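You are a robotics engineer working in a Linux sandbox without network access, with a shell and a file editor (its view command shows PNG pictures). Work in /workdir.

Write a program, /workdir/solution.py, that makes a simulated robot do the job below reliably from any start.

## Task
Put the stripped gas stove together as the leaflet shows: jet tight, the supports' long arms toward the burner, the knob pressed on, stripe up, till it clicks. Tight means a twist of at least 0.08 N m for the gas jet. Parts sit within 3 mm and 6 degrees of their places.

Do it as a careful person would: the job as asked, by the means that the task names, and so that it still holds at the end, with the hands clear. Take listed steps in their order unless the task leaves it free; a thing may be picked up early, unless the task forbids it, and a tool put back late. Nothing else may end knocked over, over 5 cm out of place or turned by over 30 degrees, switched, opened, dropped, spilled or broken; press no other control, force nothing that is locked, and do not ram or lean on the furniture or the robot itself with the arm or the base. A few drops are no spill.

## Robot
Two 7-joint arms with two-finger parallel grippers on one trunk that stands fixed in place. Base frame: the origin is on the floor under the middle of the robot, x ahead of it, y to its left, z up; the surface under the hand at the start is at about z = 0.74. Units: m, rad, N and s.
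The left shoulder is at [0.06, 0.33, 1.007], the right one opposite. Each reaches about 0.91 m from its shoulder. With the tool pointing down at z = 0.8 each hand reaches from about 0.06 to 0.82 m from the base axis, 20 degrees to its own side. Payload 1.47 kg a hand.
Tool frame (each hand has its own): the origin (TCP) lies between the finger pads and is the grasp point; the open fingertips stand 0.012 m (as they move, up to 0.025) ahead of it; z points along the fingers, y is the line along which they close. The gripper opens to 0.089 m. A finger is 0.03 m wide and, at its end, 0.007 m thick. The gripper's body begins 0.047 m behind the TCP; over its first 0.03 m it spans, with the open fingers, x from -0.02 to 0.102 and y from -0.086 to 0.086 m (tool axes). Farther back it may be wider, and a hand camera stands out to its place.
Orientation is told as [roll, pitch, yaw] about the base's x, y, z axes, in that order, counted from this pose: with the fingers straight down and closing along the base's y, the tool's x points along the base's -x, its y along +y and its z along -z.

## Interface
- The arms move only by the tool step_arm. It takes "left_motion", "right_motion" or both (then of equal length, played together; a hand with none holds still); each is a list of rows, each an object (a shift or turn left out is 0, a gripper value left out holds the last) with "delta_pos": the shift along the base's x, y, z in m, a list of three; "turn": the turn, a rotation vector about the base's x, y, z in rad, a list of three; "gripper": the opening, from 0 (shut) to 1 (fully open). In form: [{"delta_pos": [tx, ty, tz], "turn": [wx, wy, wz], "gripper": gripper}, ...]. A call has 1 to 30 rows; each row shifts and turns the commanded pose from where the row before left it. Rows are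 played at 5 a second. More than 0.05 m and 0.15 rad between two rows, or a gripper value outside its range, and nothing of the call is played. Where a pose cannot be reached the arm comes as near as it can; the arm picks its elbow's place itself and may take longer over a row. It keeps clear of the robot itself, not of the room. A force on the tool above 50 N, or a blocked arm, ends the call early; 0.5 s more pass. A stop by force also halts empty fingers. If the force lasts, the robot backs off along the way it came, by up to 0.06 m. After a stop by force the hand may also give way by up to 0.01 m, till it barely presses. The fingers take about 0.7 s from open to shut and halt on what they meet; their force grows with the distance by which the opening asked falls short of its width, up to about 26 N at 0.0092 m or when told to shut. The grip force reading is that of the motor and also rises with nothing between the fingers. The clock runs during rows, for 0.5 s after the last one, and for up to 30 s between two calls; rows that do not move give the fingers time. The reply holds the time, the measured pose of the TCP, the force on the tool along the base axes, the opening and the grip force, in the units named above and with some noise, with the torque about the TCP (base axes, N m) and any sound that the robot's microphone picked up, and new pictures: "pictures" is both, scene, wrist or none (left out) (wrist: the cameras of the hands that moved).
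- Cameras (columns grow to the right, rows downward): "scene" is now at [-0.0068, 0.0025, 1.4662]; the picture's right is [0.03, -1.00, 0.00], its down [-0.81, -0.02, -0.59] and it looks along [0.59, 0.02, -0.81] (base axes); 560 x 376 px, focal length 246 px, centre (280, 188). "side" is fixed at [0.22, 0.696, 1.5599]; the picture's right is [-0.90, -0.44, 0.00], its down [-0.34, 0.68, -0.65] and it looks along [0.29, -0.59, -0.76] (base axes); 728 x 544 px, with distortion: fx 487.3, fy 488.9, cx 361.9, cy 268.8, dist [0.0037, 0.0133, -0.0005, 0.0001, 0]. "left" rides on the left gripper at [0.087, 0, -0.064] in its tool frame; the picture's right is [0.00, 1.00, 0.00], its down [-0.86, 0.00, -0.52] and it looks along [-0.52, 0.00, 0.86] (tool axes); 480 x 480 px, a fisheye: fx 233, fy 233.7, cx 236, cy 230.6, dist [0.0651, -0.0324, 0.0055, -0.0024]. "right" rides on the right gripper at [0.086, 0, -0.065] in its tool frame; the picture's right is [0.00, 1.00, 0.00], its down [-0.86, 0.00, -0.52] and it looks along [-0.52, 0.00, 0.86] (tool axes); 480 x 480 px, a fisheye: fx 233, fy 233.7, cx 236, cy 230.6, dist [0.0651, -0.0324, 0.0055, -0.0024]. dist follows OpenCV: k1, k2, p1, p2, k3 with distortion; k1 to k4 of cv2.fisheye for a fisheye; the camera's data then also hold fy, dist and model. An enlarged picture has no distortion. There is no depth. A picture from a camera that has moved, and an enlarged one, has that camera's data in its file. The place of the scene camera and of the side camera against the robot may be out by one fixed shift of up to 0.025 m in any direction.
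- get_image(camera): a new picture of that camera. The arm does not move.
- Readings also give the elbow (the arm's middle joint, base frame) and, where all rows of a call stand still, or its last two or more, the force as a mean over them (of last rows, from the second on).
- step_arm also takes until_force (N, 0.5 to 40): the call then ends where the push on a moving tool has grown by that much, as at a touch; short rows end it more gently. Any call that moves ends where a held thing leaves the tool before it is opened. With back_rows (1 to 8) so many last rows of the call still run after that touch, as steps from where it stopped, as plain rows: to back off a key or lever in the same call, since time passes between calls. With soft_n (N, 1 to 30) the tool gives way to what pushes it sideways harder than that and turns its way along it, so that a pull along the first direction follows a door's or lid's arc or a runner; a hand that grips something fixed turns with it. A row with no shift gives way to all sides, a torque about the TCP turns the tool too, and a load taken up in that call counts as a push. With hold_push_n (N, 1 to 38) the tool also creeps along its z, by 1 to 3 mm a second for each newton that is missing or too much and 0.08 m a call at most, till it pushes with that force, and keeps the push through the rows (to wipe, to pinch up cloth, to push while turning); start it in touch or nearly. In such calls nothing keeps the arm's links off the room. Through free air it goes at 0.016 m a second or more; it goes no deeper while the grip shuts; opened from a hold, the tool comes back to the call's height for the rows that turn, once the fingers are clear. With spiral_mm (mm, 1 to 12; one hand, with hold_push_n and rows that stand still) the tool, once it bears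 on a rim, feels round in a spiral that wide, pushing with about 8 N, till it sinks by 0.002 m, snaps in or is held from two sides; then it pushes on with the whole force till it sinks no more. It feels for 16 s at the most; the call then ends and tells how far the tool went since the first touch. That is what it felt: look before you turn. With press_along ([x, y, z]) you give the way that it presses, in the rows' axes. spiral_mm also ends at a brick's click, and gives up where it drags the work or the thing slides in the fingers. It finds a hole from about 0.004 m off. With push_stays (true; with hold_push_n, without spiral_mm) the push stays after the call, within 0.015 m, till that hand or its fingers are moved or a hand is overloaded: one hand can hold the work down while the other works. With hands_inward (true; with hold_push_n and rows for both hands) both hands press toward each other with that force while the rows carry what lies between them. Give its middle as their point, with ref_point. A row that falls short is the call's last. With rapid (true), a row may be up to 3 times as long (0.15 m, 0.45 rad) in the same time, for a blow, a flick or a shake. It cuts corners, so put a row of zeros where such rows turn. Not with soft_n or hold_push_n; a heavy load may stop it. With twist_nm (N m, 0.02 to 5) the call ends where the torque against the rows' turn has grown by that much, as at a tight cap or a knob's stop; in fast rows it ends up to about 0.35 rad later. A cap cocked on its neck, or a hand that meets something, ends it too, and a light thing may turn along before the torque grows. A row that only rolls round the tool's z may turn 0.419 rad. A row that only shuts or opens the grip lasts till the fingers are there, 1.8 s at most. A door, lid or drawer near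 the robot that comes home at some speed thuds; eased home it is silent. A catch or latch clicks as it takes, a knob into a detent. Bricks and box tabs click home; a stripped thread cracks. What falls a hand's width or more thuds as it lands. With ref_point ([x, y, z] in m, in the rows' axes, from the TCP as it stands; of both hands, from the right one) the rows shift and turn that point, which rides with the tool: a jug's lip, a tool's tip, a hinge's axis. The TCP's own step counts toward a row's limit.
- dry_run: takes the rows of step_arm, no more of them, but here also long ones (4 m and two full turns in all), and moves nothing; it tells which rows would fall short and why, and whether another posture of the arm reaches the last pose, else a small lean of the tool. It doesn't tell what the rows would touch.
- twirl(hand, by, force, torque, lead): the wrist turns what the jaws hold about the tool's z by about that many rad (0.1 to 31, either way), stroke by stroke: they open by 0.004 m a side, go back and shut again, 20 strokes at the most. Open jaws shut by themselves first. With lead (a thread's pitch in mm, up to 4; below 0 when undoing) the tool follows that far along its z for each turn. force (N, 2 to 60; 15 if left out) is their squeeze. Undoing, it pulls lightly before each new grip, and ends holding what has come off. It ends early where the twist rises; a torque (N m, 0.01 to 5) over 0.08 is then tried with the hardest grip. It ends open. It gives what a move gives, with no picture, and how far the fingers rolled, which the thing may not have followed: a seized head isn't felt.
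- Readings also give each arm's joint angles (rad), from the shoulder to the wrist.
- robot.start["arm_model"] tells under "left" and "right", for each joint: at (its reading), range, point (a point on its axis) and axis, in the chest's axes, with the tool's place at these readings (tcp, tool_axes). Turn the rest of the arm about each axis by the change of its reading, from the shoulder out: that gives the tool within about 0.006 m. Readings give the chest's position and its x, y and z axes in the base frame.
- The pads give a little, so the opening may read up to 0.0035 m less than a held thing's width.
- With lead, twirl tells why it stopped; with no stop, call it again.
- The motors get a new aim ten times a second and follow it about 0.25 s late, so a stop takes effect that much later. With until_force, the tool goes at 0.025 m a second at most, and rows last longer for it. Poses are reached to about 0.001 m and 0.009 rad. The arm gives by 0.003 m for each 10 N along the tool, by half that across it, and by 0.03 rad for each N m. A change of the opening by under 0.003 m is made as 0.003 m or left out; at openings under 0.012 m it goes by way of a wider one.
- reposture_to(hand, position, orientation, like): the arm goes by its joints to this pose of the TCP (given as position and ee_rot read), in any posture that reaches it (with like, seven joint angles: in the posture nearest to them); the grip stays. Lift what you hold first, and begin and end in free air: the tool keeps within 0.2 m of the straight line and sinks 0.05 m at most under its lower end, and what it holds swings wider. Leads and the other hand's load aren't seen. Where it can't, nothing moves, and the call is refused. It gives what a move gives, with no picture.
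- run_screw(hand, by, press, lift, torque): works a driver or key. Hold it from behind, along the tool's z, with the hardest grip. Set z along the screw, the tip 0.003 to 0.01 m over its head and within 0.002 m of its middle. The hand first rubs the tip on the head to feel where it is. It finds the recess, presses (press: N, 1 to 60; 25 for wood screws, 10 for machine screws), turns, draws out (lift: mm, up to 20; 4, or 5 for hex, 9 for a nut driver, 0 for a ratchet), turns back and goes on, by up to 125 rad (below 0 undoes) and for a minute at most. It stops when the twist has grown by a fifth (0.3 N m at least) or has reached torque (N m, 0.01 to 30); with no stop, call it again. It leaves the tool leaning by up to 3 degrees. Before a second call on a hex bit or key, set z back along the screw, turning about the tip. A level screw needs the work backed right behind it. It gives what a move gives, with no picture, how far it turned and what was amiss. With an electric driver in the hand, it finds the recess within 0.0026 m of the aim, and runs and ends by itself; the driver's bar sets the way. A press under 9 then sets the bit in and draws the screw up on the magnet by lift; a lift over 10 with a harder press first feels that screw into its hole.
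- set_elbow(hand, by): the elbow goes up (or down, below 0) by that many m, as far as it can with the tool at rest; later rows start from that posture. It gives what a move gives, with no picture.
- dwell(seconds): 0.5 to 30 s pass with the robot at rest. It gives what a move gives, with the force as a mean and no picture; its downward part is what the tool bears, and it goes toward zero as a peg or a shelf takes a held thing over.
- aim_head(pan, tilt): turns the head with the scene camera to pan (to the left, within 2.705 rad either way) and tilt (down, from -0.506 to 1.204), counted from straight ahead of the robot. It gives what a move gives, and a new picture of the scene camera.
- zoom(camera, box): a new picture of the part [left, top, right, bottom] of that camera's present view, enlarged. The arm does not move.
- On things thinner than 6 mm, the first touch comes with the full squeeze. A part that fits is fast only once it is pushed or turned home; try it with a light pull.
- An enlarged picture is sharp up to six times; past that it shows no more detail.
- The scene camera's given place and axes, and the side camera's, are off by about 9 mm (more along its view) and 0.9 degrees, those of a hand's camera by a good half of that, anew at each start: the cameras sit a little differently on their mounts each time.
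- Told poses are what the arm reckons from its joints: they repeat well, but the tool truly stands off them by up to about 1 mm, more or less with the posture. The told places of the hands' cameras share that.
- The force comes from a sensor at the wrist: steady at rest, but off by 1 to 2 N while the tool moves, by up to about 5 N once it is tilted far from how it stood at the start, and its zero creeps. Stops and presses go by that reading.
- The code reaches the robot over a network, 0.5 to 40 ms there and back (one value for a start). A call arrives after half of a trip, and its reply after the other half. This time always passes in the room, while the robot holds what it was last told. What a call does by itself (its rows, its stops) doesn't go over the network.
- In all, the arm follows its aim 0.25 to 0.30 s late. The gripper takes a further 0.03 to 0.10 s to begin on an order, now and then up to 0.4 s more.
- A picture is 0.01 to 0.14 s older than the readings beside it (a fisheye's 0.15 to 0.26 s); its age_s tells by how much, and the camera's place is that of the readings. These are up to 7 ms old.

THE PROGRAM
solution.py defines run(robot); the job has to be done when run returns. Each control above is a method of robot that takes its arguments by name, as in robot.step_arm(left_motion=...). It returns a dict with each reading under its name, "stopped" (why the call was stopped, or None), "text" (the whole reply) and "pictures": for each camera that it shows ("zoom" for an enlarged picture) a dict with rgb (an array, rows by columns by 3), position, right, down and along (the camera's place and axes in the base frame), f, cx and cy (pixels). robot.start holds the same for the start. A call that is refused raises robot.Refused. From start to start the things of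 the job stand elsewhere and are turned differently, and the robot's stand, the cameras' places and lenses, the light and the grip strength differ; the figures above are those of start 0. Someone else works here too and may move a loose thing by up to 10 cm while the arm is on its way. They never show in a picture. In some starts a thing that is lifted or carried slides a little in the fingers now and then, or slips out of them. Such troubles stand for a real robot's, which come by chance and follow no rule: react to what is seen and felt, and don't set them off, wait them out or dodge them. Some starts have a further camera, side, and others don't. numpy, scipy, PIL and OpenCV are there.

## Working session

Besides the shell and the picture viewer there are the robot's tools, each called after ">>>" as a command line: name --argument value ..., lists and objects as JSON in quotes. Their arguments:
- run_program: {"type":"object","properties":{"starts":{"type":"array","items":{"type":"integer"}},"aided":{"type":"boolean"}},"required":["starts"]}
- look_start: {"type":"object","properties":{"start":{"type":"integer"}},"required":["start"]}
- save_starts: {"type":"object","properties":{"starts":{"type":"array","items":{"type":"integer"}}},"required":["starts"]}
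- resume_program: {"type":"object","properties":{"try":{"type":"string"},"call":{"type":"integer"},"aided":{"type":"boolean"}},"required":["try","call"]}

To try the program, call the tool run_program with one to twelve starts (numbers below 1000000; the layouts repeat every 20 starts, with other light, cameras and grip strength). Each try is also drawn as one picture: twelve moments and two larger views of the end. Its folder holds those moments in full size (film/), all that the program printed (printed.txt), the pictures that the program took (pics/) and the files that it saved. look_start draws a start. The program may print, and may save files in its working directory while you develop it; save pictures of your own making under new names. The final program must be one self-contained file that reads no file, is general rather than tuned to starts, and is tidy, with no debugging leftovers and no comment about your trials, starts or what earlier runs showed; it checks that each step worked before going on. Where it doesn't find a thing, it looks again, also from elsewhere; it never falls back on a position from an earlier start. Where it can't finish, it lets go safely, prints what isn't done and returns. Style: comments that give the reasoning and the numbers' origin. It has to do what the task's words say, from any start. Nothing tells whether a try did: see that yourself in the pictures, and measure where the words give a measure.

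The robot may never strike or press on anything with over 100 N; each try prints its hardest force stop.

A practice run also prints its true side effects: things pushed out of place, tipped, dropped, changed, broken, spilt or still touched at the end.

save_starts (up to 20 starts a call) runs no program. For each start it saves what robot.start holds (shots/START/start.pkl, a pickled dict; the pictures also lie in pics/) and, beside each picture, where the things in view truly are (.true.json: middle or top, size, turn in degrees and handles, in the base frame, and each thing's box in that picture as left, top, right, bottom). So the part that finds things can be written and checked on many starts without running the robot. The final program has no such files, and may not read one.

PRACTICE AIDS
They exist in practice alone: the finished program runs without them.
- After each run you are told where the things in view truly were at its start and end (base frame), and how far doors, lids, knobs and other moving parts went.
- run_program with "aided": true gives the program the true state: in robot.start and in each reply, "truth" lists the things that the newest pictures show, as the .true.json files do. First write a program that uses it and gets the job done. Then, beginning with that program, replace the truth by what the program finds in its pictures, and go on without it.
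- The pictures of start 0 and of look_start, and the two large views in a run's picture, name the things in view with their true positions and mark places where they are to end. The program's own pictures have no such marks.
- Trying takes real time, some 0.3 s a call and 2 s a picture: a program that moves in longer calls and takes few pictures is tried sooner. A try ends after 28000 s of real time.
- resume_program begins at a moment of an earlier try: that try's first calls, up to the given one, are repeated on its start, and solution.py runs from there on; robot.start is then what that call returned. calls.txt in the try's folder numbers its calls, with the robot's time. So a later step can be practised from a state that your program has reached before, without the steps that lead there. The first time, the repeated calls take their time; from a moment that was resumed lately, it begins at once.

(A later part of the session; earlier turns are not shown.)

```bash
cd /workdir; cat src/e_hands.py
```

```text
# ---------------------------------------------------------------------------
# Ways to hold the parts.
# ---------------------------------------------------------------------------

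class Hold:
    """A way to take an upright part from above. In mm, in the part's frame: its width between
    the fingers, the point between their tips, the play on each side of it as they come down,
    and the floor under them. Yaws and the greatest lean are in degrees."""

    def __init__(self, width, tips, play=6, floor=-99, yaws=range(0, 360, 15), lean=30, cost=0, axes=np.eye(4)):
        self.width, self.opening = width * MM, min(OPEN, (width + 2 * play) * MM)
        self.tips, self.floor, self.cost, self.axes = np.array(tips) * MM, floor * MM, cost, axes
        self.yaws = np.radians(yaws)
        self.tilts = np.radians([t for t in (0, 10, -10, 20, -20, 30, -30) if abs(t) <= lean])

    def grasp(self, yaw, tilt):
        """The tool's pose in the part's frame. A tilt lowers one corner of the 31 mm wide fingers."""
        lift = max(0, self.floor + 15.5 * MM * abs(math.sin(tilt)) - self.tips[2])
        return self.axes @ flat(*self.tips + Z * lift, yaw) @ turn(Y * tilt) @ DOWN @ shift(z=-tip_lead(self.width))


class Pinch(Hold):
    """A way to pick up a part that has fallen over: from whichever side is now uppermost.
    It may also go for a point that lies short by so many mm of the one given: a disc's edge."""

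    def __init__(self, width, tips, short=0, **options):
        super().__init__(width, tips, play=4, **options)
        self.short = short * MM

    def grasps(self, pose, floor):
        """With the part at that pose: costs and grasps that reach up to 12 mm past the point, as the floor allows."""
        asides = np.linspace(-1, 1, 7 if len(self.yaws) == 2 else 3)  # a round part has choice enough
        for yaw, tilt, aside in itertools.product(self.yaws, np.arange(24) * math.tau / 24, asides):
            grasp = self.grasp(yaw, tilt) @ shift(12 * MM * aside, 0, -self.short)
            x, y, z, height = (pose @ grasp @ shift(z=tip_lead(self.width)))[2]
            if z < -0.75:
                corner = height - 15.5 * MM * abs(x) - (self.opening / 2 + 7.7 * MM) * abs(y)
                depth = min(12 * MM, (corner - floor - 0.3 * MM) / -z)
                if depth > 0.7 * MM:
                    yield self.cost + 8 * MM / depth + 2 * abs(aside) + 8 * (1 + z), grasp @ shift(z=depth)


# The hand can only lean about the line along which it closes, so long parts have a second
# hold, end to end, for when the arm has to lean the other way to reach them. The jet's
# second hold leaves room for the other hand's fingers.
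HOLDS = {
    JET: [Hold(16, (0, 0, 3), lean=0), Hold(16, (0, 0, 9), lean=0, cost=9)],  # upright, to be screwed on
    IGNITER: [Hold(12, (0, 0, 30), play=7)],
    PAN: [Hold(51.2, (0, 0, 4), floor=4, lean=20)],  # by its collar
    CUP: [Hold(56, (0, 0, 38))],
    CROWN: [Hold(58, (0, 0, 6.5), floor=2)],
    CAP: [Hold(59, (0, 0, 6.5), floor=2)],
    SUPPORT: [Hold(3.8, (0, 0, 28), play=7, floor=20, yaws=(0, 180)),
              Hold(77.7, (-7, 0, 38), play=3.5, yaws=(90, 270), cost=6)],
    COVER: [Hold(13.7, (0, 0, 12.5), play=7, floor=12, yaws=(90, 270)),  # by its handle
            Hold(55.6, (0, 0, 12.5), floor=12, yaws=(0, 180), cost=3)],
    KNOB: [Hold(9.2, (0, -35, -7), play=5, yaws=(90, 270), lean=0)],  # by its bar, 1.5 mm clear of its body
}
PINCHES = {
    JET: [Pinch(16, (0, 0, 3))],
    IGNITER: [Pinch(12, (0, 0, 10))],
    CUP: [Pinch(28, (0, 0, 15)), Pinch(11.2, (0, 45.3, 0), 26, yaws=(0, 180), cost=4, axes=FACE_FRONT)],
    CROWN: [Pinch(58, (0, 0, 11)), Pinch(16, (0, 8, 0), 23, yaws=(0, 180), cost=4, axes=FACE_FRONT)],
    CAP: [Pinch(59, (0, 0, 10))],
    SUPPORT: [Pinch(25.6, (0, 0, 8), yaws=(90, 270)), Pinch(77.7, (-7, 0, 46), yaws=(90, 270), cost=12)]
    + [Pinch(48.6, (x, 24.3, 0), yaws=(0, 180), cost=1 + abs(x) / 5, axes=FACE_FRONT) for x in (0, -10)]
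    + [Pinch(3.8, tips, yaws=(0, 180)) for tips in ((0, 0, 6), (-39, 0, 46), (27, 0, 46))],
    COVER: [Pinch(69.8, (0, y, 8), yaws=(90, 270)) for y in (-50, 50)],
    KNOB: [Pinch(39.8, (0, 0, 8), axes=FACE_FRONT), Pinch(9.2, (0, -23, -6), yaws=(90, 270))],
}

# A plan holds a part with a grasp, and turns it by way about its own axis at the seat.
Plan = collections.namedtuple("Plan", "cost arm hold grasp way")


def backed(tool, by=70 * MM):
    """The tool drawn back along its fingers; from 70 mm the camera has the part in the middle of its view."""
    return tool @ shift(z=-by)


def pokes(spots):
    """Poses in which the lowest edge of the shut fingers touches one of the spots, and what their lean costs."""
    ways = list(itertools.product(spots, np.arange(24) * math.tau / 24, (0, 0.2, -0.2, 0.45, -0.45)))
    poses = [flat(*spot, yaw) @ turn(Y * tilt) @ DOWN @ shift(15.5 * MM * np.sign(tilt), 0, -tip_lead(0))
             for spot, yaw, tilt in ways]
    return np.array(poses), np.array([(tilt / 0.2) ** 2 for _, _, tilt in ways])


class Seat:
    """A part's place: its pose in the frame of a host, and a mark that shows where the host is.
    Along its way out, in mm: it first meets anything at entry and stops by itself at short.
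    A part that has slid down in the fingers seems to stop early; up to sure it may be let go."""

    def __init__(self, host, local, entry, sure=15, short=0, out=Z, mark=None):
        self.host, self.local, self.out, self.mark = host, local, out, mark or host
        self.entry, self.sure, self.short = entry * MM, sure * MM, short * MM

    def pose(self, out=0.0):
        return self.host.pose @ self.local @ frame(origin=self.out * out)

    def hover(self):
        return self.pose(self.entry + 22 * MM)

    def inward(self):
        return -self.pose()[:3, :3] @ self.out

    def missing(self, pose):
        """How far a part at that pose still has to go in."""
        return (self.pose(self.short)[:3, 3] - pose[:3, 3]) @ self.inward()


class Planner(Bench):
    def puts(self, arm, thing, seat):
        """The plans with which this arm reaches the seat."""
        plans, blocks = [], self.blocks(thing)
        for hold in HOLDS[thing.kind]:
            balls, count = hand_balls(hold.opening), len(hold.yaws)
            step = count // (thing.kind.ways or count)
            for tilt in hold.tilts:
                grasps = [hold.grasp(yaw, tilt) for yaw in hold.yaws]
                tools = [stop @ grasp for stop in (seat.pose(), seat.hover()) for grasp in grasps]
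                costs = arm.costs(tools + [backed(tool) for tool in tools[:count]], balls, blocks).reshape(3, -1).sum(0)
                for i, grasp in enumerate(grasps):
                    # A part that is the same when turned round may go in whichever way is handiest.
                    k = i % step + step * costs[i % step::step].argmin()
                    way = turn(Z * (hold.yaws[k] - hold.yaws[i]))
                    plans.append(Plan(hold.cost + (tilt / 0.2) ** 2 + costs[k], arm, hold, grasp, way))
        return [plan for plan in plans if plan.cost < np.inf]

    def pinches(self, arm, thing):
        """The pinches with which the closing fingers meet no other bit of the part first."""
        plans, floor = [], lowest(thing.pose, thing.kind.balls)
        for pinch in PINCHES.get(thing.kind, []):
            balls = hand_balls(pinch.width + 4 * MM)
            for cost, grasp in pinch.grasps(thing.pose, floor):
                if clearance(carried([grasp], balls), thing.kind.blocks).min() > MM:
                    plans.append(Plan(cost, arm, pinch, grasp, None))
        return plans

    def takes(self, plans, thing, pose):
        """Those of the plans that can take the part at that pose, the handiest first."""
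        priced = []
        for (arm, hold), group in itertools.groupby(plans, key=lambda plan: (plan.arm, plan.hold)):
            group = list(group)
            tools = [pose @ plan.grasp for plan in group]
            # The last 2 mm are left to the sense of touch.
            stops = [backed(tool, by) for by in (2 * MM, 70 * MM) for tool in tools]
            stops += [moved(tool, Z * 0.05) for tool in tools]
            costs = arm.costs(stops, hand_balls(hold.opening), self.blocks(thing)).reshape(3, -1).sum(0)
            for plan, tool, cost in zip(group, tools, costs):
                failures = sum(strides(tool, failed) < 4 and gap(tool, failed)[0] < 0.02 for failed in thing.failed)
                priced.append(plan._replace(cost=plan.cost + cost + (0, 15, np.inf)[min(2, failures)]))
        return sorted((plan for plan in priced if plan.cost < np.inf), key=lambda plan: plan.cost)

    def plan(self, thing, pose, seat):
        """The handiest way for one hand to bring the thing from that pose to the seat."""
        plans = self.takes([plan for arm in self.arms.values() for plan in self.puts(arm, thing, seat)], thing, pose)
        return plans[0] if plans else Plan(np.inf, None, None, None, None)

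    def way_to(self, seat, things, spare_seats):
        """The thing that is handiest to bring to the seat, and the seats it goes through: where
        no one hold reaches both ends, it is set down in a spare seat and taken anew."""
        options = [(self.plan(thing, thing.pose, seat).cost, thing, [seat]) for thing in things]
        for spare in spare_seats if min(option[0] for option in options) > 8 else ():
            onward = 8 + self.plan(things[0], spare.pose(), seat).cost
            options += [(onward + self.plan(thing, thing.pose, spare).cost, thing, [spare, seat]) for thing in things]
        return min(options, key=lambda option: option[0])[1:]

    def relay(self, thing, seat):
        """For a part that has fallen over: a plan to pick it up, a pose at which to hold it
        out, and a plan for the other hand to take it there the right way up. None if there is none."""
        pairs = []
        for giver in self.arms.values():
            seconds = self.puts(self.other(giver), thing, seat)
            clouds = [carried([plan.grasp, backed(plan.grasp, 0.03)], hand_balls(plan.hold.opening)).reshape(-1, 4)
                      for plan in seconds]
            found = 0
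            for first in self.takes(self.pinches(giver, thing), thing, thing.pose) if seconds else ():
                blocks = hand_blocks(first.grasp, first.hold.opening) + hand_blocks(first.grasp, first.hold.width)
                rooms = [clearance(cloud[None], blocks).min() for cloud in clouds]
                costs = [plan.cost + 30 * MM / room if room > 1.5 * MM else np.inf
                         for plan, room in zip(seconds, rooms)]
                if min(costs) < np.inf:
                    pairs.append((first.cost + min(costs), first, seconds[np.argmin(costs)]))
                    found += 1
                    if found == 6:
                        break
        best = (np.inf, None)
        for cost, first, second in sorted(pairs, key=lambda pair: pair[0]):
            if cost + 12 < best[0]:
                more, meeting = self.meeting(thing, first, second)
                best = min(best, (cost + more, (first, meeting, second)), key=lambda entry: entry[0])
        return best[1]

    def meeting(self, thing, first, second):
        """The cost and the pose of the best place to pass the part: low, near to where it
        lies, with each hand coming from its own side."""
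        left, right = sorted((first, second), key=lambda plan: plan.arm.side)
        across = facing(right.grasp[:3, 2] - left.grasp[:3, 2], thing.kind.shape.middle)
        poses = []
        for yaw, roll, spin in itertools.product((0, -0.6, 0.6), (0, -0.5, 0.5), np.arange(12) * math.tau / 12):
            attitude = turn(Z * yaw) @ turn(X * (roll - math.pi / 2)) @ turn(Z * spin) @ inverse(across)
            if all(z < 0.2 and x > -0.3 for x, _, z, _ in ((attitude @ plan.grasp)[:, 2] for plan in (left, right))):
                poses += [shift(x, y, TABLE + z) @ attitude
                          for x in (0.38, 0.52) for y in (-0.25, -0.12, 0, 0.15, 0.3) for z in (0.07, 0.12, 0.19)]
        poses = np.array(poses).reshape(-1, 4, 4)
        costs = 30 * (poses[:, 2, 3] - TABLE) + 10 * np.linalg.norm(poses[:, :2, 3] - thing.pose[:2, 3], axis=1)
        for plan, back in itertools.product((first, second), (0, 70 * MM)):
            balls = np.vstack([hand_balls(plan.hold.opening), carried([inverse(plan.grasp)], thing.kind.balls)[0]])
            open_ = costs < np.inf
            if open_.any():
                costs[open_] += plan.arm.costs(poses[open_] @ backed(plan.grasp, back), balls, self.blocks(thing))
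        return (costs.min(), poses[costs.argmin()]) if len(poses) else (np.inf, None)


# ---------------------------------------------------------------------------
# Taking a part and setting it in its place.
# ---------------------------------------------------------------------------

# Where to try a part that stops early, in mm. The second try lands on the rim for certain
# and so tells how low the part hangs; the later steps are under the width of the chamfers.
FEEL_AROUND = np.array([(0, 0), (0, 7), (0, 0)] + [point[:2] for point in circle(1.3, 0, 4) + circle(2.6, 0, 8)])


class Hands(Planner):
    def sight(self, arm, mark, tool):
        """Measure where the stove is by that part of it, from about that pose of the tool."""
        self.travel(arm, self.vantage(arm, tool, mark))
        if not self.measure(arm, mark, 8 * MM):
            raise Lost(f"the {mark.name} has moved")

    def reach_for(self, thing, plan):
        """Bring the open fingers round the part. Where it lies so flat that they need all its
        height, they feel for the floor, and rise again by as much as they will sink in closing."""
        arm, hold, goal = plan.arm, plan.hold, thing.pose @ plan.grasp
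        arm.move(backed(goal, 40 * MM))
        if self.other(arm).load or lowest(goal, hand_balls(hold.width)) > lowest(thing.pose, thing.kind.balls) + 2 * MM:
            arm.press(goal, 6, 4 * MM)
        else:
            sink = tip_lead(hold.width) - tip_lead(hold.opening)
            if not arm.press(backed(goal, 5 * MM), 6, 4 * MM):
                arm.press(backed(goal, -sink - 2.5 * MM), 3)
            arm.move(backed(arm.aim, sink))
        arm.settle()
        if (inverse(arm.pose) @ goal)[2, 3] > 2.5 * MM:
            raise Lost(f"the fingers met something on their way to the {thing.name}")

    def take(self, thing, plan):
        """Take the part from where it stands or lies, or from the other hand."""
        arm, hold, grasp, giver = plan.arm, plan.hold, plan.grasp, self.other(plan.arm)
        thing.failed.append(thing.pose @ grasp)
        arm.grip(hold.opening)
        views = self.stereo(arm, thing, thing.pose, backed(thing.pose @ grasp))
        pose, share = match(thing.kind, thing.pose, views, 12 * MM if giver.load else 8 * MM, thing.standing)
        believed = thing.pose
        if share > FOUND:
            thing.pose = right_way(thing.kind, pose, views, pose)
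        if giver.load:
            giver.load.pose = inverse(giver.pose) @ thing.pose
        if share <= FOUND or thing.pose is not pose:
            thing.doubts += [] if thing.standing else [believed]
            raise Lost(f"the {thing.name} isn't as it was")
        self.reach_for(thing, plan)
        if thing.standing:  # someone may have moved it while the hand came down
            views = self.pictures(arm, thing, pose, 4 * MM)
            if refine(thing.kind.shape, pose, views, STANDING)[1] < 0.8 * FOUND:  # the fingers shade some of it
                raise Lost(f"the {thing.name} has moved")
        arm.grip(hold.width - 10 * MM)  # enough for the full squeeze
        arm.rest()
        if not -4 * MM < arm.opening - hold.width < 2 * MM:  # the pads give by up to 3.5 mm
            raise Lost(f"the fingers didn't close on the {thing.name}")
        # The fingers have centred it and, unless it is round there, squared it up.
        pose = inverse(arm.pose) @ pose
        pose[1, 3] = inverse(grasp)[1, 3]
        if len(hold.yaws) == 2:
            pose = turn(turn_between(pose, inverse(grasp)) * [1, 0, 1]) @ pose
        arm.load = Load(thing, hold, pose, arm.opening, None if giver.load or isinstance(hold, Pinch) else thing.pose)
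        if giver.load:
            self.let_go(giver)
        else:
            self.lift(arm)
        thing.pose, thing.fitted, thing.failed = None, False, []

    def lift(self, arm):
        """Raise the part just taken by 30 mm. One that has fallen may lie under
        an overhang, such as a support's arm; it is first drawn out sideways."""
        thing, start, steps = arm.load.thing, arm.aim, []
        if not thing.standing:
            asides = np.array([0 * X] + [point for radius in (12, 24, 40) for point in circle(radius, 2, 12)]) * MM
            path = [(0, 0), (0.5, 0)] + [(1, up) for up in np.arange(0, 0.07, 5 * MM)]
            balls, blocks = arm.balls(), self.blocks(thing)
            rooms = np.array([clearance(carried([moved(start, s * aside + Z * up) for aside in asides], balls), blocks)
                              for s, up in path])
            pinched = np.maximum(0, np.minimum(2 * MM, rooms[0] - MM) - rooms).sum((0, 2))
            aside = asides[(pinched + np.linalg.norm(asides, axis=1) / 20).argmin()]
            steps = [(aside, 8, 2 * MM)] if aside.any() else []
        for by, force, step in steps + [(Z * 30 * MM, 15, 4 * MM)]:  # the heaviest part weighs under 5 N
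            if arm.press(moved(arm.aim, by), force, step):
                self.let_go(arm)
                raise Lost(f"the {thing.name} is caught")

    def pass_over(self, thing, first, meeting, second):
        self.take(thing, first)
        self.travel(first.arm, meeting @ first.grasp)
        thing.pose, thing.standing = first.arm.pose @ first.arm.load.pose, False
        self.take(thing, second)

    def free(self, thing):
        """Pick a part up in whatever way it can be taken, or else drag it."""
        plans = self.takes([plan for arm in self.arms.values() for plan in self.pinches(arm, thing)], thing, thing.pose)
        if plans:
            self.take(thing, plans[0])
        else:
            self.drag(thing)

    def drag(self, thing):
        """Where no fingers fit round a part, their tips press on it lightly and draw it
        30 mm toward more room, and rather toward the robot than away."""
        balls, blocks = thing.kind.balls, self.blocks(thing)
        ways = np.array(circle(30 * MM, 0, 12))
        rooms = np.array([clearance(carried([moved(thing.pose, s * way + Z * 4 * MM) for way in ways], balls), blocks)
                          for s in np.linspace(0, 1, 11)])
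        blocked = np.maximum.accumulate(rooms < np.minimum(2 * MM, rooms[0] - MM)).any(2)
        way = ways[(blocked.sum(0) / 3 + ((1 - rooms[-1] / 0.05) ** 2).sum(1) + ways[:, 0] / 0.3).argmin()]
        spots = thing.middle() + grid(thing.kind.shape.radius / 4, thing.kind.shape.radius / 4)
        points = apply(thing.pose, balls[:, :3])
        nearest = [points[np.linalg.norm((points - spot)[:, :2], axis=1).argsort()[:12]] for spot in spots]
        poses, leans = pokes([near[near[:, 2].argmax()] for near in nearest])
        leans += [15 * sum(gap(pose, failed)[0] < 0.02 for failed in thing.failed) for pose in poses]
        costs = {arm: leans + sum(arm.costs([moved(pose, by) for pose in poses], hand_balls(0), blocks)
                                  for by in (Z * MM, Z * MM + way / 2, Z * 0.05)) for arm in self.arms.values()}
        arm = min(costs, key=lambda arm: costs[arm].min())
        if costs[arm].min() == np.inf:
            raise Lost(f"no hand gets at the {thing.name}")
        pose = poses[costs[arm].argmin()]
        thing.failed.append(pose)
        arm.grip(0)
        self.travel(arm, moved(pose, Z * 20 * MM))
        if arm.press(moved(pose, -Z * 12 * MM), 2):
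            arm.move(moved(arm.aim, -Z * 1.5 * MM))  # some 3 N more
            arm.press(moved(arm.aim, way), 7, 2 * MM)  # the stove would slide at 11 N
        arm.move(moved(arm.aim, Z * 50 * MM))

    def see_load(self, arm):
        """Correct how low the held part hangs, from a picture of it."""
        shape, pose = arm.load.thing.kind.shape, arm.pose @ arm.load.pose
        views = [arm.look(apply(pose, shape.middle), shape.radius + 12 * MM, arm.cover(arm.pose))]
        slid = search(shape, [pose], views, 14 * MM, 1.5 * MM, [Z])
        slid, share = refine(shape, slid, views, [0.2 * MM, 0.2 * MM, 3 * MM, 0.01, 0.01, 0.002])
        if share > FOUND and gap(slid, pose)[0] > MM:
            arm.load.pose = inverse(arm.pose) @ slid

    def put(self, arm, seat, way):
        """Bring the held part into its seat. Where it stops early, feel for the way in."""
        self.travel(arm, seat.hover() @ way @ inverse(arm.load.pose))
        across = np.array([X, np.cross(seat.out, X)]) * MM
        arm.load.out, highest = -seat.inward(), 0.0
        for offset in FEEL_AROUND:
            if not seat.out[2]:  # on a level way in, a part that has slid down would miss
                self.see_load(arm)
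            tool = frame(origin=offset @ across) @ way @ inverse(arm.load.pose)
            arm.move(seat.hover() @ tool)
            arm.settle()
            for force in (4, 7):  # the firmer push lets a chamfer lead it in
                if not arm.press(seat.pose(-5 * MM) @ tool, force):
                    raise Lost(f"the {arm.load.thing.name} met no seat")
                missing = seat.missing(arm.pose @ arm.load.pose)
                if missing < 2.2 * MM:
                    return
            if missing < max(seat.sure, highest - 0.6 * (seat.entry - seat.short)):
                return
            highest = max(highest, missing)
            arm.move(seat.hover() @ tool)
        raise Lost(f"the {arm.load.thing.name} doesn't go in")

    def let_go(self, arm):
        opening = arm.load.hold.opening
        arm.unload()
        arm.grip(opening)
        arm.move(backed(arm.aim))
        arm.settle()

    def set_down(self, arm):
        """Put the held part back where it stood, or else in the open; leave it where it is if it is fast."""
        load, balls, blocks = arm.load, arm.balls(), self.around(arm)
        if not arm.press(moved(arm.aim, load.out * 30 * MM), 8, 2 * MM):
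            height = TABLE + arm.pose[2, 3] - lowest(arm.pose, balls)
            spots = [frame(arm.aim[:3, :3], (x, y, height))  # over the part of the bench that both hands reach
                     for x in np.arange(0.45, 0.7, 0.03) for y in np.arange(-0.3, 0.5, 0.03)]
            room = clearance(carried(spots, balls), self.blocks()[len(self.fixtures):]).min(1)
            costs = list(40 - room / (2.5 * MM) + [10 * gap(spot, arm.aim)[0] for spot in spots])
            if load.home is not None:
                spots, costs = spots + [load.home @ inverse(load.pose)], costs + [0]
            spots = [moved(spot, Z * 30 * MM) for spot in spots]
            self.travel(arm, spots[(costs + arm.costs(spots, balls, blocks)).argmin()])
            arm.press(moved(arm.aim, -Z * 45 * MM), 4)
        self.let_go(arm)

    def check(self, arm, thing, seat, way):
        """See that the part sits at its place, within the 3 mm and 6 degrees allowed less what the camera may err."""
        def sits():
            place = seat.pose() @ way
            angle = angle_between(pose[:3, 2], Z) if thing.kind.ways == 0 else gap(pose, place)[1]
            return share > FOUND and gap(pose @ middle, place @ middle)[0] < 2.2 * MM and angle < 0.08

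        middle = frame(origin=thing.kind.shape.middle)
        views = self.stereo(arm, thing, thing.pose, arm.aim)
        level, _ = match(thing.kind, seat.pose() @ way, views, 4 * MM, guises=thing.kind.guises)
        pose, share = refine(thing.kind.shape, level, views, [5 * MM, 5 * MM, 2 * MM, 0.03, 0.03, 0.1])
        if not sits():
            self.sight(arm, seat.mark, arm.aim)  # the stove may have been nudged along with it
        if not sits() or right_way(thing.kind, pose, views, pose) is not pose:
            raise Lost(f"the {thing.name} doesn't sit in its place")
        thing.pose, thing.fitted, thing.standing = level, True, True
```

```bash
cd /workdir; ls runs | tail -3; ls runs/044*; ls runs/044*/*506* | head -20; cat runs/044*/*506*/printed.txt | head -80
```

```text
044_start507
044_start508
044_start509
runs/044_start500:
calls.txt
film
film.png
pics
printed.txt
solution.py

runs/044_start501:
calls.txt
film
film.png
pics
printed.txt
solution.py

runs/044_start502:
calls.txt
film
film.png
pics
printed.txt
solution.py

runs/044_start503:
calls.txt
film
film.png
pics
printed.txt
solution.py

runs/044_start504:
calls.txt
film
film.png
pics
printed.txt
solution.py

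runs/044_start505:
calls.txt
film
film.png
pics
printed.txt
solution.py

runs/044_start506:
calls.txt
film
film.png
pics
printed.txt
solution.py

runs/044_start507:
calls.txt
film
film.png
pics
printed.txt
solution.py

runs/044_start508:
calls.txt
film
film.png
pics
printed.txt
solution.py

runs/044_start509:
calls.txt
film
film.png
pics
printed.txt
solution.pyls: cannot access 'runs/044*/*506*': No such file or directory
cat: 'runs/044*/*506*/printed.txt': No such file or directory
```

```bash
cd /workdir; cat runs/044_start506/printed.txt | cut -c1-220 | head -60; wc -l runs/044_start506/calls.txt; head -3 runs/044_start506/calls.txt | cut -c1-400; ls runs/044_start506/pics | wc -l; cat runs/044_start505/printed.txt | cut -c1-200 | head -30
```

```text
Looking again: the cup has moved.
Looking again: the support met no seat.
Looking again: the knob slipped from the fingers.
solution.py:465: RuntimeWarning: overflow encountered in square
  near = np.maximum(0, 1 - (view.edge_distance[bearing, pixels[..., 1], pixels[..., 0]] / reach) ** 2)
Looking again: no hand can bring the knob from there to its place.
Looking again: no hand can bring the knob from there to its place.
Looking again: no hand can bring the knob from there to its place.
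Looking again: no hand can bring the knob from there to its place.
Looking again: no hand can bring the knob from there to its place.
Looking again: the knob isn't as it was.
Looking again: no hand can bring the knob from there to its place.
Looking again: no hand can bring the knob from there to its place.
Looking again: the knob isn't as it was.
Looking again: no hand can bring the knob from there to its place.
Looking again: the knob isn't as it was.
Stopped: the knob got lost again and again. Not done: knob, the last look.
5033 runs/044_start506/calls.txt
1 3.2 s reposture_to
2 6.2 s reposture_to
3 6.9 s step_arm
2036
Looking again: the jet slipped from the fingers.
Looking again: the jet isn't as it was.
Looking again: no hand can bring the jet from there to its place.
Looking again: no hand can bring the jet from there to its place.
Looking again: no hand can bring the jet from there to its place.
Looking again: no hand can bring the jet from there to its place.
Looking again: no hand can bring the jet from there to its place.
Looking again: no hand can bring the jet from there to its place.
Looking again: no hand can bring the jet from there to its place.
Looking again: no hand can bring the jet from there to its place.
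Looking again: no hand can bring the jet from there to its place.
The stove is together.
```

```bash
cd /workdir; cat src/c_arm.py; cat src/b3_fallen.py
```

```text
# ---------------------------------------------------------------------------
# One arm: its readings, its moves and its camera.
# ---------------------------------------------------------------------------

class Stuck(Exception):
    """The job can't be finished."""


class Lost(Stuck):
    """A part isn't where it should be; it can be looked for and taken anew."""


def strides(a, b):
    """The length of a move in mean rows of 30 mm or 0.09 rad; easing makes the longest 1.5 times that."""
    distance, angle = gap(a, b)
    return max(distance / (30 * MM), angle / 0.09)


def eased(rows):
    s = np.linspace(0, 1, 2 + int(rows))[1:]
    return s * s * (3 - 2 * s)


class Load:
    """A part in the fingers."""

    def __init__(self, thing, hold, pose, width, home):
        self.thing, self.hold, self.width = thing, hold, width
        self.pose = pose  # in the tool's frame
        self.home = home  # where it stood, if it can be put back there
        self.out = Z  # the way to draw it clear of where it is

    def blocks(self, tool):
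        return [block.at(tool @ self.pose) for block in self.thing.kind.blocks]


def hand_blocks(tool, opening):
    return [block.at(tool) for block in finger_blocks(opening) + BODY + [WRIST]]


class Arm:
    def __init__(self, robot, side):
        self.robot, self.side = robot, side
        self.chain = Chain(robot.start, side)
        self.lens = robot.start["pictures"][side]
        self.mount = MOUNT
        self.load = None
        self.aim, self.heard, self.zero = None, [], np.zeros(3)
        self.read(robot.start)

    def read(self, reply):
        def get(name):
            return np.array(reply[f"{self.side}_{name}"], float)

        self.pose = frame(Rotation.from_euler("xyz", get("ee_rot")).as_matrix(), get("position")) @ DOWN
        self.joints, self.opening, self.force = get("joint angles"), float(get("opening")), get("wrist_force")
        self.reply = reply
        self.heard += [row for row in reply["text"].splitlines() if row.startswith("heard")]
        # Rows count from the commanded pose. After a stop that lies where the tool has come to rest.
        if self.aim is None or reply["stopped"]:
            self.aim = self.pose
        if self.load and (self.opening < self.load.width - 3 * MM or "left the tool" in reply["text"]):
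            raise Lost(f"the {self.unload().name} slipped from the fingers")
        return reply

    def unload(self):
        """The held part is the bench's again; it is taken to be where the hand has it."""
        load, self.load = self.load, None
        load.thing.pose, load.thing.doubts = self.pose @ load.pose, []
        return load.thing

    def play(self, poses, **options):
        """Go through these poses, one a row; returns why it was stopped, or None."""
        for first in range(0, len(poses), 30):
            aims = [self.aim, *poses[first:first + 30]]
            rows = [{"delta_pos": (b - a)[:3, 3].tolist(), "turn": turn_between(a, b).tolist()}
                    for a, b in zip(aims, aims[1:])]
            try:
                reply = self.robot.step_arm(**{f"{self.side}_motion": rows}, **options)
            except self.robot.Refused as refusal:
                raise Lost(f"a move of the {self.side} arm was refused ({refusal})") from None
            self.aim = aims[-1]
            if self.read(reply)["stopped"]:
                return reply["stopped"]
        return None

    def move(self, goal):
        """A straight move that eases in and out."""
        return self.play(between(self.aim, goal, eased(strides(self.aim, goal))))

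    def follow(self, postures, goal=None):
        """Go through the poses of these closely spaced postures, easing in and out."""
        poses = self.chain.forward(postures)[0]
        way = np.cumsum([0] + [strides(a, b) + 1e-6 for a, b in zip(poses, poses[1:])])
        at = eased(way[-1]) * way[-1]
        poses = list(self.chain.forward(np.transpose([np.interp(at, way, joint) for joint in postures.T]))[0])
        return self.play(poses if goal is None else poses[:-1] + [goal])

    def rest(self):
        self.read(self.robot.dwell(seconds=0.5))

    def settle(self):
        """Come to rest in free air. The joints' steps miss the aim by about 0.5 mm at random;
        going half way toward each reading keeps a lasting error from building up."""
        self.rest()
        self.aim, self.zero = between(self.aim, self.pose, [0.5])[0], self.force

    def grip(self, opening):
        self.read(self.robot.step_arm(**{f"{self.side}_motion": [{"gripper": float(np.clip(opening / OPEN, 0, 1))}]}))

    def reposture(self, goal, like):
        """Go to the goal by the joints, into that posture. Close to its own body the robot
        may refuse that; the arm then stays as it is, and rows take it on from there."""
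        angles = Rotation.from_matrix((goal @ DOWN)[:3, :3]).as_euler("xyz")
        with contextlib.suppress(self.robot.Refused):
            reply = self.robot.reposture_to(hand=self.side, position=goal[:3, 3].tolist(),
                                            orientation=angles.tolist(), like=[float(a) for a in like])
            self.aim = goal
            self.read(reply)

    def press(self, goal, force, step=MM):
        """Creep toward the goal till the push has grown by that force; True at such a touch.
        A stop comes 0.25 s late, so 1 mm rows (5 mm/s) add only about 4 N."""
        start, way = self.aim, goal[:3, 3] - self.aim[:3, 3]
        rows = max(1, math.ceil(np.linalg.norm(way) / step))
        if not self.play(between(start, goal, np.linspace(0, 1, rows + 1)[1:]), until_force=force):
            return False
        self.aim = between(start, goal, [(self.pose[:3, 3] - start[:3, 3]) @ way / (way @ way)])[0]
        return True

    def lean(self, push):
        """One step toward pushing with that force, and with none across it; returns what is still missing.
        Joints and servos together give about 0.5 mm a newton, so 0.3 mm a newton can't overshoot."""
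        self.play([moved(self.aim, 0.3 * MM * (push + self.force - self.zero))])
        self.rest()
        return np.linalg.norm(push + self.force - self.zero)

    def relax(self):
        """Stop pushing. The aim comes straight back to where the tool is, so that nothing slides."""
        self.rest()
        self.play(between(self.aim, self.pose, eased(4)))

    def balls(self):
        """The hand and what it holds, in the tool's frame."""
        balls = hand_balls(self.opening)
        return np.vstack([balls, carried([self.load.pose], self.load.thing.kind.balls)[0]]) if self.load else balls

    def blocks(self):
        """The forearm, the hand and what it holds, for the other arm to keep clear of."""
        elbow, wrist = self.chain.forward(self.joints[None])[2][0, [3, 5]]
        length = np.linalg.norm(wrist - elbow) / MM
        forearm = cylinder(FOREARM / MM, (-60, length + 60)).at(facing(wrist - elbow, elbow))
        return [forearm] + hand_blocks(self.pose, self.opening) + (self.load.blocks(self.pose) if self.load else [])

    def room(self, q, balls, blocks):
        """In each posture, the distance of the hand and the forearm from each block."""
        tool, _, joints = self.chain.forward(q)
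        s = np.linspace(0, 1, 8)[:, None]
        forearm = joints[:, None, 3] * s + joints[:, None, 5] * (1 - s)
        forearm = np.concatenate([forearm, np.full((len(q), 8, 1), FOREARM)], 2)
        return np.minimum(clearance(carried(tool, balls), blocks), clearance(forearm, blocks))

    def costs(self, poses, balls, blocks):
        """How awkward each pose is: little room, a stretched arm, a swung elbow, the wrist near its stop."""
        q, reached = self.chain.solve(poses)
        costs = np.full(len(q), np.inf)
        if reached.any():
            q = q[reached]
            room = self.room(q, balls, blocks)
            tight = (np.maximum(0, 1 - room / (12 * MM)) ** 2).sum(1) * 6
            posture = (np.maximum(0, 1.1 - q[:, 3]) / 0.2) ** 2 + (q[:, 2] / 0.2) ** 2
            posture += (np.maximum(0, np.abs(q[:, 6]) - 2.2) / 0.3) ** 2 + 0.02 * (q[:, 6] - self.joints[6]) ** 2
            costs[reached] = np.where(room.min(1) > 0.3 * MM, tight + posture, np.inf)
        return costs

    def cover(self, pose):
        """What of the hand stands in the camera's way with the tool at that pose."""
        return [block.at(pose) for block in finger_blocks(self.opening) + [PALM]]

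    def zoom(self, box):
        return self.robot.zoom(camera=self.side, box=[int(edge) for edge in box])["pictures"]["zoom"]

    def look(self, point, radius, cover):
        """A picture of what lies within that radius of the point; None if that is out of view."""
        camera = self.pose @ self.mount
        local = apply(inverse(camera), point)
        if angle_between(local, Z) > 1.0:
            return None
        spread = radius / np.linalg.norm(local)
        half = max(40, round(self.lens["f"] * spread))  # a box of 80 px is as sharp as it gets
        if half > 110:
            along = unit(point - camera[:3, 3])
            down = unit(np.cross(along, camera[:3, 0]))
            axes = np.array([np.cross(down, along), down, along]).T
            return self.wide_view(axes, 300, 2 * round(300 * min(1.2, 1.1 * spread)), cover)
        corner = np.clip(np.rint(fisheye_pixels(self.lens, local)) - half, 0, 480 - 2 * half)
        picture = self.zoom([*corner, *corner + 2 * half])
        return View(picture["rgb"], camera, picture["f"], (picture["cx"], picture["cy"]), cover)

    def wide_view(self, axes, focal, size, cover):
        picture = self.robot.get_image(camera=self.side)["pictures"][self.side]
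        return straightened(picture, self.pose @ self.mount, axes, focal, size, cover)


# ---------------------------------------------------------------------------
# Recognising a part that has fallen: its outline in every attitude is slid over
# one picture, and two more pictures tell how far off it is and which match is true.
# ---------------------------------------------------------------------------

SPOT = 85 * MM  # how far from the middle of those pictures it may lie


def sightings(kind, view, likeness, depth):
    """For each attitude, the score and the pose of its best match at that depth."""
    shape = kind.shape
    cell = shape.radius / 14  # the turns below move its rim by at most a cell or two
    scale = depth / view.focal / cell
    layers = [np.maximum(0, 1 - (distance * scale / 1.7) ** 2) for distance in view.edge_distance] + [likeness]
    layers = [cv2.resize(np.maximum(layer, 0.4 * ~view.valid), None, fx=scale, fy=scale, interpolation=cv2.INTER_AREA)
              for layer in layers]
    size = len(layers[0]) - 24
    windows = np.lib.stride_tricks.sliding_window_view(
        np.pad(np.rint(np.array(layers) * 6).astype(np.uint8), ((0, 0), (5, 5), (5, 5))), (size, size), (1, 2))
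    if kind.ways == 0:
        sides = [(math.sin(a), 0, math.cos(a)) for a in np.linspace(0, math.pi, 17)]
    else:  # evenly spread by the golden angle
        sides = [(math.sqrt(1 - z * z) * math.cos(2.4 * k), math.sqrt(1 - z * z) * math.sin(2.4 * k), z)
                 for k, z in enumerate(np.linspace(-1, 1, 160))]
    for side in sides:
        attitude = inverse(facing(-np.array(side), shape.middle))
        edges = placed(attitude, shape.outline(attitude, -Z * depth))
        if cv2.contourArea(cv2.convexHull(edges[:, :2].astype(np.float32))) < 0.45 * shape.radius ** 2:
            continue  # edge on, it would match any line; another picture shows its face
        edges = edges[np.linspace(0, len(edges) - 1, 40).astype(int)]
        points = np.vstack([edges[:, :3], apply(attitude, shape.spots[kind.colour])])
        cells = (points[:, 0] + 1j * points[:, 1]) / (1 + points[:, 2] / depth) / cell
        for roll in np.arange(36) * math.tau / 36:
            at = np.clip(np.rint((cells * np.exp(1j * roll)).view(float)).astype(int).reshape(-1, 2) + 17, 0, 34)
            bearing = np.rint((np.arctan2(edges[:, 4], edges[:, 3]) + roll) * 12 / math.pi + 6).astype(int) % 12
            score = windows[bearing, at[:40, 1], at[:40, 0]].sum(0, dtype=np.uint8) / 240
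            score *= 3 + windows[12, at[40:, 1], at[40:, 0]].sum(0, dtype=np.uint8) / (6 * len(at[40:]))
            row, column = np.unravel_index(score.argmax(), score.shape)
            ray = view.rays((np.array([column, row]) + 12.5) / scale - 0.5)
            swing = np.cross(view.camera[:3, 2], unit(ray))
            pose = moved(turn(swing) @ frame(view.camera[:3, :3]) @ turn(Z * roll), view.eye + ray * depth) @ attitude
            if kind is not PAN or pose[2, 2] > 0.8:  # the pan is too wide to turn over
                yield score[row, column], pose


def recognise(thing, views, blocks):
    """The evidence for the thing's likeliest pose, and that pose. Each bit of outline that
    is found counts for it, each that is missing against it: bare wood comes to about zero."""
    kind, shape = thing.kind, thing.kind.shape
    colours = [likenesses(view)[kind.colour] for view in views]
    middle = frame(origin=shape.middle)

    def possible(pose):
        """It neither floats nor lies within another thing (but for a spigot in its socket)."""
        distances = np.min([block.distance(apply(pose, kind.core)) for block in blocks], 0)
        return (distances < 0).mean() < 0.6 and clearance(carried([pose], kind.balls), blocks).min() < 15 * MM

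    def fitted(pose):
        for reach in (shape.radius / 5, 2 * MM):
            pose = refine(shape, pose, views, [5 * MM] * 3 + [0.2] * 3, reach)[0]
        evidence, spots = 0.0, apply(pose, shape.spots[kind.colour])
        for view, colour in zip(views, colours):
            # The arm's error differs from picture to picture, by 1 or 2 mm at this distance.
            share = refine(shape, pose, [view], [1.5 * MM] * 2 + [0.1 * MM] + [0.002] * 3, 2 * MM)[1]
            columns, rows = view.project(spots[view.shows(spots)]).astype(int).T
            share *= min(1, 0.75 + 0.5 * np.mean([0, *colour[rows, columns]]))  # glare may bleach its colour
            # An attitude that shows more edges also has more chance matches, by the root of their number.
            chances = math.sqrt(len(shape.outline(pose, view.eye)) * len(shape.edges))
            evidence += (share - CHANCE) * len(view.visible(shape, pose)) / max(1, chances)
        evidence *= possible(pose) * 0.6 ** sum(apart(kind, pose, doubt) < shape.radius / 2 for doubt in thing.doubts)
        return evidence, pose

    def swept(pose, way):
        """The best match along that line, between the table and 120 mm above it."""
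        offsets = (TABLE + np.arange(0, 0.12, 1.5 * MM) - (pose @ middle)[2, 3])[:, None] * way / way[2]
        scores = edge_scores(shape, pose, offsets, views, max(2 * MM, shape.radius / 14))
        return scores.max(), moved(pose, offsets[scores.argmax()])

    first = operator.itemgetter(0)
    found = [swept(pose, (pose @ middle)[:3, 3] - view.eye) for view, colour in zip(views, colours)
             for _, pose in sorted(sightings(kind, view, colour, view.eye[2] - TABLE - 0.035), key=first)[-150:]]
    # Often it has only been jogged, or has dropped straight down.
    tries = [] if thing.pose is None else [thing.pose, swept(thing.pose, Z)[1]]
    for _, pose in sorted(found, key=first, reverse=True):
        near = sum(gap(pose @ middle, other @ middle)[0] < shape.radius for other in tries)
        new = all(apart(kind, pose, other) > shape.radius / 4 for other in tries)
        if len(tries) < 30 and near < 12 and new and possible(pose):  # no one spot may use up all the tries
            tries.append(pose)
    if not tries:
        return 0.0, None
    # Turned over, a part may look much the same: a support differs only by the lengths of its arms.
    best = max(map(fitted, tries), key=first)
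    flips = [kind.turned(best[1], axis * math.pi) for axis in (0 * X, X, Y, Z)]
    flips += [] if kind.twin is None else [best[1] @ kind.twin]
    evidence, pose = max([best, *map(fitted, flips)], key=first)
    return evidence, right_way(kind, pose, views, tries[0]) if kind is KNOB else pose  # only its stripe tells


def apart(kind, a, b):
    """How far the rim of a thing moves from one pose to the other."""
    angle = angle_between(a[:3, 2], b[:3, 2]) if kind.ways == 0 else gap(a, b)[1]
    return np.linalg.norm(apply(a, kind.shape.middle) - apply(b, kind.shape.middle)) + angle * kind.shape.radius
```

```bash
cd /workdir; awk '$2>880 && $2<1130' runs/044_start506/calls.txt | cut -c1-160 | head -150; ls runs/044_start506/film; ls dev
```

```text
540 881.0 s step_arm
541 882.0 s dwell
542 882.9 s step_arm
543 883.9 s dwell
544 886.5 s step_arm
545 890.8 s step_arm
546 891.8 s step_arm
547 892.8 s dwell
548 893.5 s step_arm
549 894.5 s dwell
550 901.0 s step_arm
551 903.5 s step_arm
552 904.4 s step_arm
553 905.6 s step_arm
554 906.6 s dwell
555 907.4 s step_arm
556 908.4 s dwell
557 908.4 s zoom
558 909.4 s step_arm
559 910.1 s step_arm
560 911.1 s dwell
561 911.1 s zoom
562 914.3 s step_arm
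563 915.1 s step_arm
564 916.1 s dwell
565 916.1 s get_image
566 916.1 s zoom
567 917.7 s step_arm
568 921.1 s step_arm
569 922.0 s step_arm
570 923.0 s dwell
571 923.0 s zoom
572 924.1 s step_arm
573 924.8 s step_arm
574 925.8 s dwell
575 925.8 s zoom
576 927.1 s step_arm
577 929.6 s step_arm
578 930.6 s dwell
579 930.6 s zoom
580 931.6 s step_arm
581 932.6 s dwell
582 934.7 s step_arm
583 938.4 s step_arm
584 939.1 s step_arm
585 940.1 s dwell
586 940.9 s step_arm
587 941.9 s dwell
588 948.4 s step_arm
589 950.0 s step_arm
590 952.4 s step_arm
591 953.3 s step_arm
592 954.6 s step_arm
593 955.6 s dwell
594 956.4 s step_arm
595 957.4 s dwell
596 957.4 s zoom
597 959.1 s step_arm
598 959.8 s step_arm
599 960.8 s dwell
600 960.8 s zoom
601 965.9 s step_arm
602 966.6 s step_arm
603 967.6 s dwell
604 967.6 s get_image
605 967.6 s zoom
606 969.4 s step_arm
607 971.5 s step_arm
608 972.4 s step_arm
609 973.4 s dwell
610 973.4 s get_image
611 973.4 s zoom
612 974.4 s step_arm
613 975.1 s step_arm
614 976.1 s dwell
615 976.1 s get_image
616 976.2 s zoom
617 977.7 s step_arm
618 980.2 s step_arm
619 981.2 s dwell
620 981.2 s get_image
621 981.3 s get_image
622 982.3 s step_arm
623 983.3 s dwell
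624 985.4 s step_arm
625 987.3 s step_arm
626 988.0 s step_arm
627 989.0 s dwell
628 989.8 s step_arm
629 990.8 s dwell
630 997.1 s step_arm
631 998.4 s step_arm
632 999.4 s step_arm
633 1000.5 s step_arm
634 1001.5 s dwell
635 1002.2 s step_arm
636 1003.2 s dwell
637 1003.2 s get_image
638 1003.3 s zoom
639 1004.2 s step_arm
640 1005.0 s step_arm
641 1006.0 s dwell
642 1006.0 s get_image
643 1006.0 s zoom
644 1008.5 s step_arm
645 1009.5 s step_arm
646 1010.5 s dwell
647 1010.5 s get_image
648 1010.6 s get_image
649 1011.9 s step_arm
650 1013.9 s step_arm
651 1014.8 s step_arm
652 1015.8 s dwell
653 1015.8 s zoom
654 1016.8 s step_arm
655 1017.5 s step_arm
656 1018.5 s dwell
657 1018.5 s zoom
658 1020.0 s step_arm
659 1022.5 s step_arm
660 1023.5 s dwell
661 1023.5 s zoom
662 1024.5 s step_arm
663 1025.5 s dwell
664 1027.6 s step_arm
665 1030.3 s step_arm
666 1031.4 s step_arm
667 1032.4 s dwell
668 1033.9 s step_arm
669 1035.0 s dwell
670 1036.5 s step_arm
671 1037.4 s step_arm
672 1038.5 s step_arm
673 1043.9 s step_arm
674 1045.6 s reposture_to
675 1046.4 s step_arm
676 1047.4 s dwell
677 1050.0 s step_arm
678 1051.8 s reposture_to
679 1052.5 s step_arm
680 1053.5 s dwell
681 1053.5 s zoom
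682 1053.5 s zoom
683 1056.6 s step_arm
684 1058.2 s reposture_to
685 1059.0 s step_arm
686 1060.0 s dwell
687 1060.0 s zoom
688 1062.6 s step_arm
689 1063.4 s step_arm
00_0s.png
01_93s.png
02_372s.png
03_1009s.png
04_1627s.png
05_2505s.png
06_3601s.png
07_4447s.png
08_5484s.png
09_7094s.png
10_8736s.png
11_10730s.png
cal0.pkl
e1.py
e2.py
e3.py
e4.py
e5.py
e6.py
e7.py
f.sh
h.py
h2.py
inj.py
j1.py
j2.py
k1.py
k2.py
k3.py
k4.py
k5.py
knobonly.py
leanlog.py
lint.py
low.sh
m1.py
m2.py
m3.py
m4.py
m5.py
m6.py
m7.py
m8.py
meas.py
mk.sh
mkdev.sh
mont.py
off.py
probe.py
q5.pkl
q6.pkl
q7.pkl
rep.py
sum.sh
t1.py
t10.py
t11.py
t12.py
t13.py
t14.py
t15.py
t16.py
t17.py
t18.py
t2.py
t20.py
t21.py
t22.py
t23.py
t24.py
t25.py
t26.py
t27.py
t28.py
t29.py
t3.py
t30.py
t31.py
t32.py
t33.py
t34.py
t35.py
t36.py
t37.py
t38.py
t39.py
t4.py
t5.py
t6.py
t7.py
t8.py
t9.py
t_ik.py
tr.sh
x2.py
xlib.py
yawfix.py
```

```bash
cd /workdir; ls runs/044_start506/pics | grep png | sed -n 170,260p | tr '\n' ' '; cat dev/mont.py; awk '$2>1060 && $2<1300' runs/044_start506/calls.txt | awk '{printf "%s:%s:%s ", $1,$2,$4}'
```

```text
1669_zoom.png 1674_zoom.png 1678_zoom.png 1683_zoom.png 1687_zoom.png 1691_zoom.png 1696_zoom.png 1701_zoom.png 1705_zoom.png 1709_zoom.png 1714_zoom.png 1719_zoom.png 1723_zoom.png 1727_zoom.png 1731_zoom.png 1736_zoom.png 1740_zoom.png 1744_zoom.png 1748_zoom.png 1753_zoom.png 1757_zoom.png 1761_zoom.png 1766_zoom.png 176_zoom.png 1770_zoom.png 1776_zoom.png 1781_zoom.png 1785_zoom.png 1789_zoom.png 1794_zoom.png 1798_zoom.png 1807_zoom.png 180_zoom.png 1812_zoom.png 1816_zoom.png 1825_zoom.png 1830_zoom.png 1835_zoom.png 1839_zoom.png 1843_zoom.png 1847_zoom.png 184_left.png 1852_zoom.png 1858_zoom.png 185_zoom.png 1863_zoom.png 1867_zoom.png 1871_zoom.png 1875_zoom.png 1880_zoom.png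 1884_zoom.png 1889_zoom.png 1893_zoom.png 1897_zoom.png 1901_zoom.png 1910_zoom.png 1915_zoom.png 1919_zoom.png 191_left.png 1924_zoom.png 1928_zoom.png 192_zoom.png 1932_zoom.png 1942_zoom.png 1947_zoom.png 1952_zoom.png 1957_zoom.png 1962_zoom.png 1966_zoom.png 196_left.png 1974_zoom.png 1978_zoom.png 197_zoom.png 1982_zoom.png 1987_zoom.png 1991_zoom.png 1995_zoom.png 2003_zoom.png 2008_zoom.png 2012_zoom.png 2017_zoom.png 201_left.png 2022_zoom.png 2027_zoom.png 202_left.png 2037_zoom.png 2042_zoom.png 2046_zoom.png 2054_zoom.png 2059_zoom.png 2063_zoom.png import sys,cv2,numpy as np,os
# usage: mont.py out cols scale rot files...
out,cols,sc,rot=sys.argv[1],int(sys.argv[2]),float(sys.argv[3]),int(sys.argv[4])
fs=sys.argv[5:]
ims=[]
for f in fs:
    i=cv2.imread(f)
    if rot: i=np.ascontiguousarray(i[::-1,::-1])
    if sc!=1: i=cv2.resize(i,None,fx=sc,fy=sc,interpolation=cv2.INTER_AREA if sc<1 else cv2.INTER_CUBIC)
    cv2.putText(i,os.path.basename(f)[:-4],(4,14),0,0.5,(0,0,255),1)
    ims.append(i)
h=max(i.shape[0] for i in ims); w=max(i.shape[1] for i in ims)
ims=[cv2.copyMakeBorder(i,0,h-i.shape[0],0,w-i.shape[1],0) for i in ims]
while len(ims)%cols: ims.append(ims[0]*0)
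cv2.imwrite(out,np.vstack([np.hstack(ims[r:r+cols]) for r in range(0,len(ims),cols)]))
688:1062.6:step_arm 689:1063.4:step_arm 690:1064.4:dwell 691:1064.4:zoom 692:1066.4:step_arm 693:1067.2:step_arm 694:1068.2:dwell 695:1068.2:zoom 696:1090.4:step_arm 697:1092.8:reposture_to 698:1093.5:step_arm 699:1094.5:dwell 700:1100.1:step_arm 701:1102.6:reposture_to 702:1103.3:step_arm 703:1104.3:dwell 704:1104.3:zoom 705:1106.8:step_arm 706:1107.5:step_arm 707:1108.5:dwell 708:1108.5:zoom 709:1110.7:step_arm 710:1111.4:step_arm 711:1112.4:dwell 712:1112.4:zoom 713:1135.9:step_arm 714:1138.3:reposture_to 715:1139.0:step_arm 716:1140.0:dwell 717:1143.2:step_arm 718:1146.1:reposture_to 719:1146.8:step_arm 720:1147.8:dwell 721:1147.8:zoom 722:1150.5:step_arm 723:1151.2:step_arm 724:1152.2:dwell 725:1152.2:zoom 726:1153.9:step_arm 727:1154.6:step_arm 728:1155.6:dwell 729:1155.6:zoom 730:1176.8:step_arm 731:1178.2:reposture_to 732:1179.0:step_arm 733:1180.0:dwell 734:1180.0:zoom 735:1182.4:step_arm 736:1183.9:reposture_to 737:1184.6:step_arm 738:1185.6:dwell 739:1185.6:zoom 740:1187.7:step_arm 741:1188.4:step_arm 742:1189.4:dwell 743:1189.4:zoom 744:1211.2:step_arm 745:1213.7:reposture_to 746:1214.5:step_arm 747:1215.5:dwell 748:1215.5:zoom 749:1219.4:step_arm 750:1221.8:reposture_to 751:1222.5:step_arm 752:1223.5:dwell 753:1223.5:zoom 754:1225.6:step_arm 755:1227.2:reposture_to 756:1228.0:step_arm 757:1229.0:dwell 758:1229.0:zoom 759:1250.0:step_arm 760:1251.9:reposture_to 761:1252.7:step_arm 762:1253.7:dwell 763:1259.2:step_arm 764:1261.7:reposture_to 765:1262.4:step_arm 766:1263.4:dwell 767:1263.5:zoom 768:1265.9:step_arm 769:1266.6:step_arm 770:1267.6:dwell 771:1267.6:zoom 772:1269.3:step_arm 773:1270.0:step_arm 774:1271.0:dwell 775:1271.0:zoom 776:1292.9:step_arm 777:1293.6:step_arm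 778:1294.6:dwell 779:1294.6:zoom 780:1297.1:step_arm 781:1298.2:reposture_to 782:1298.9:step_arm 783:1299.9:dwell 784:1299.9:zoom 
```

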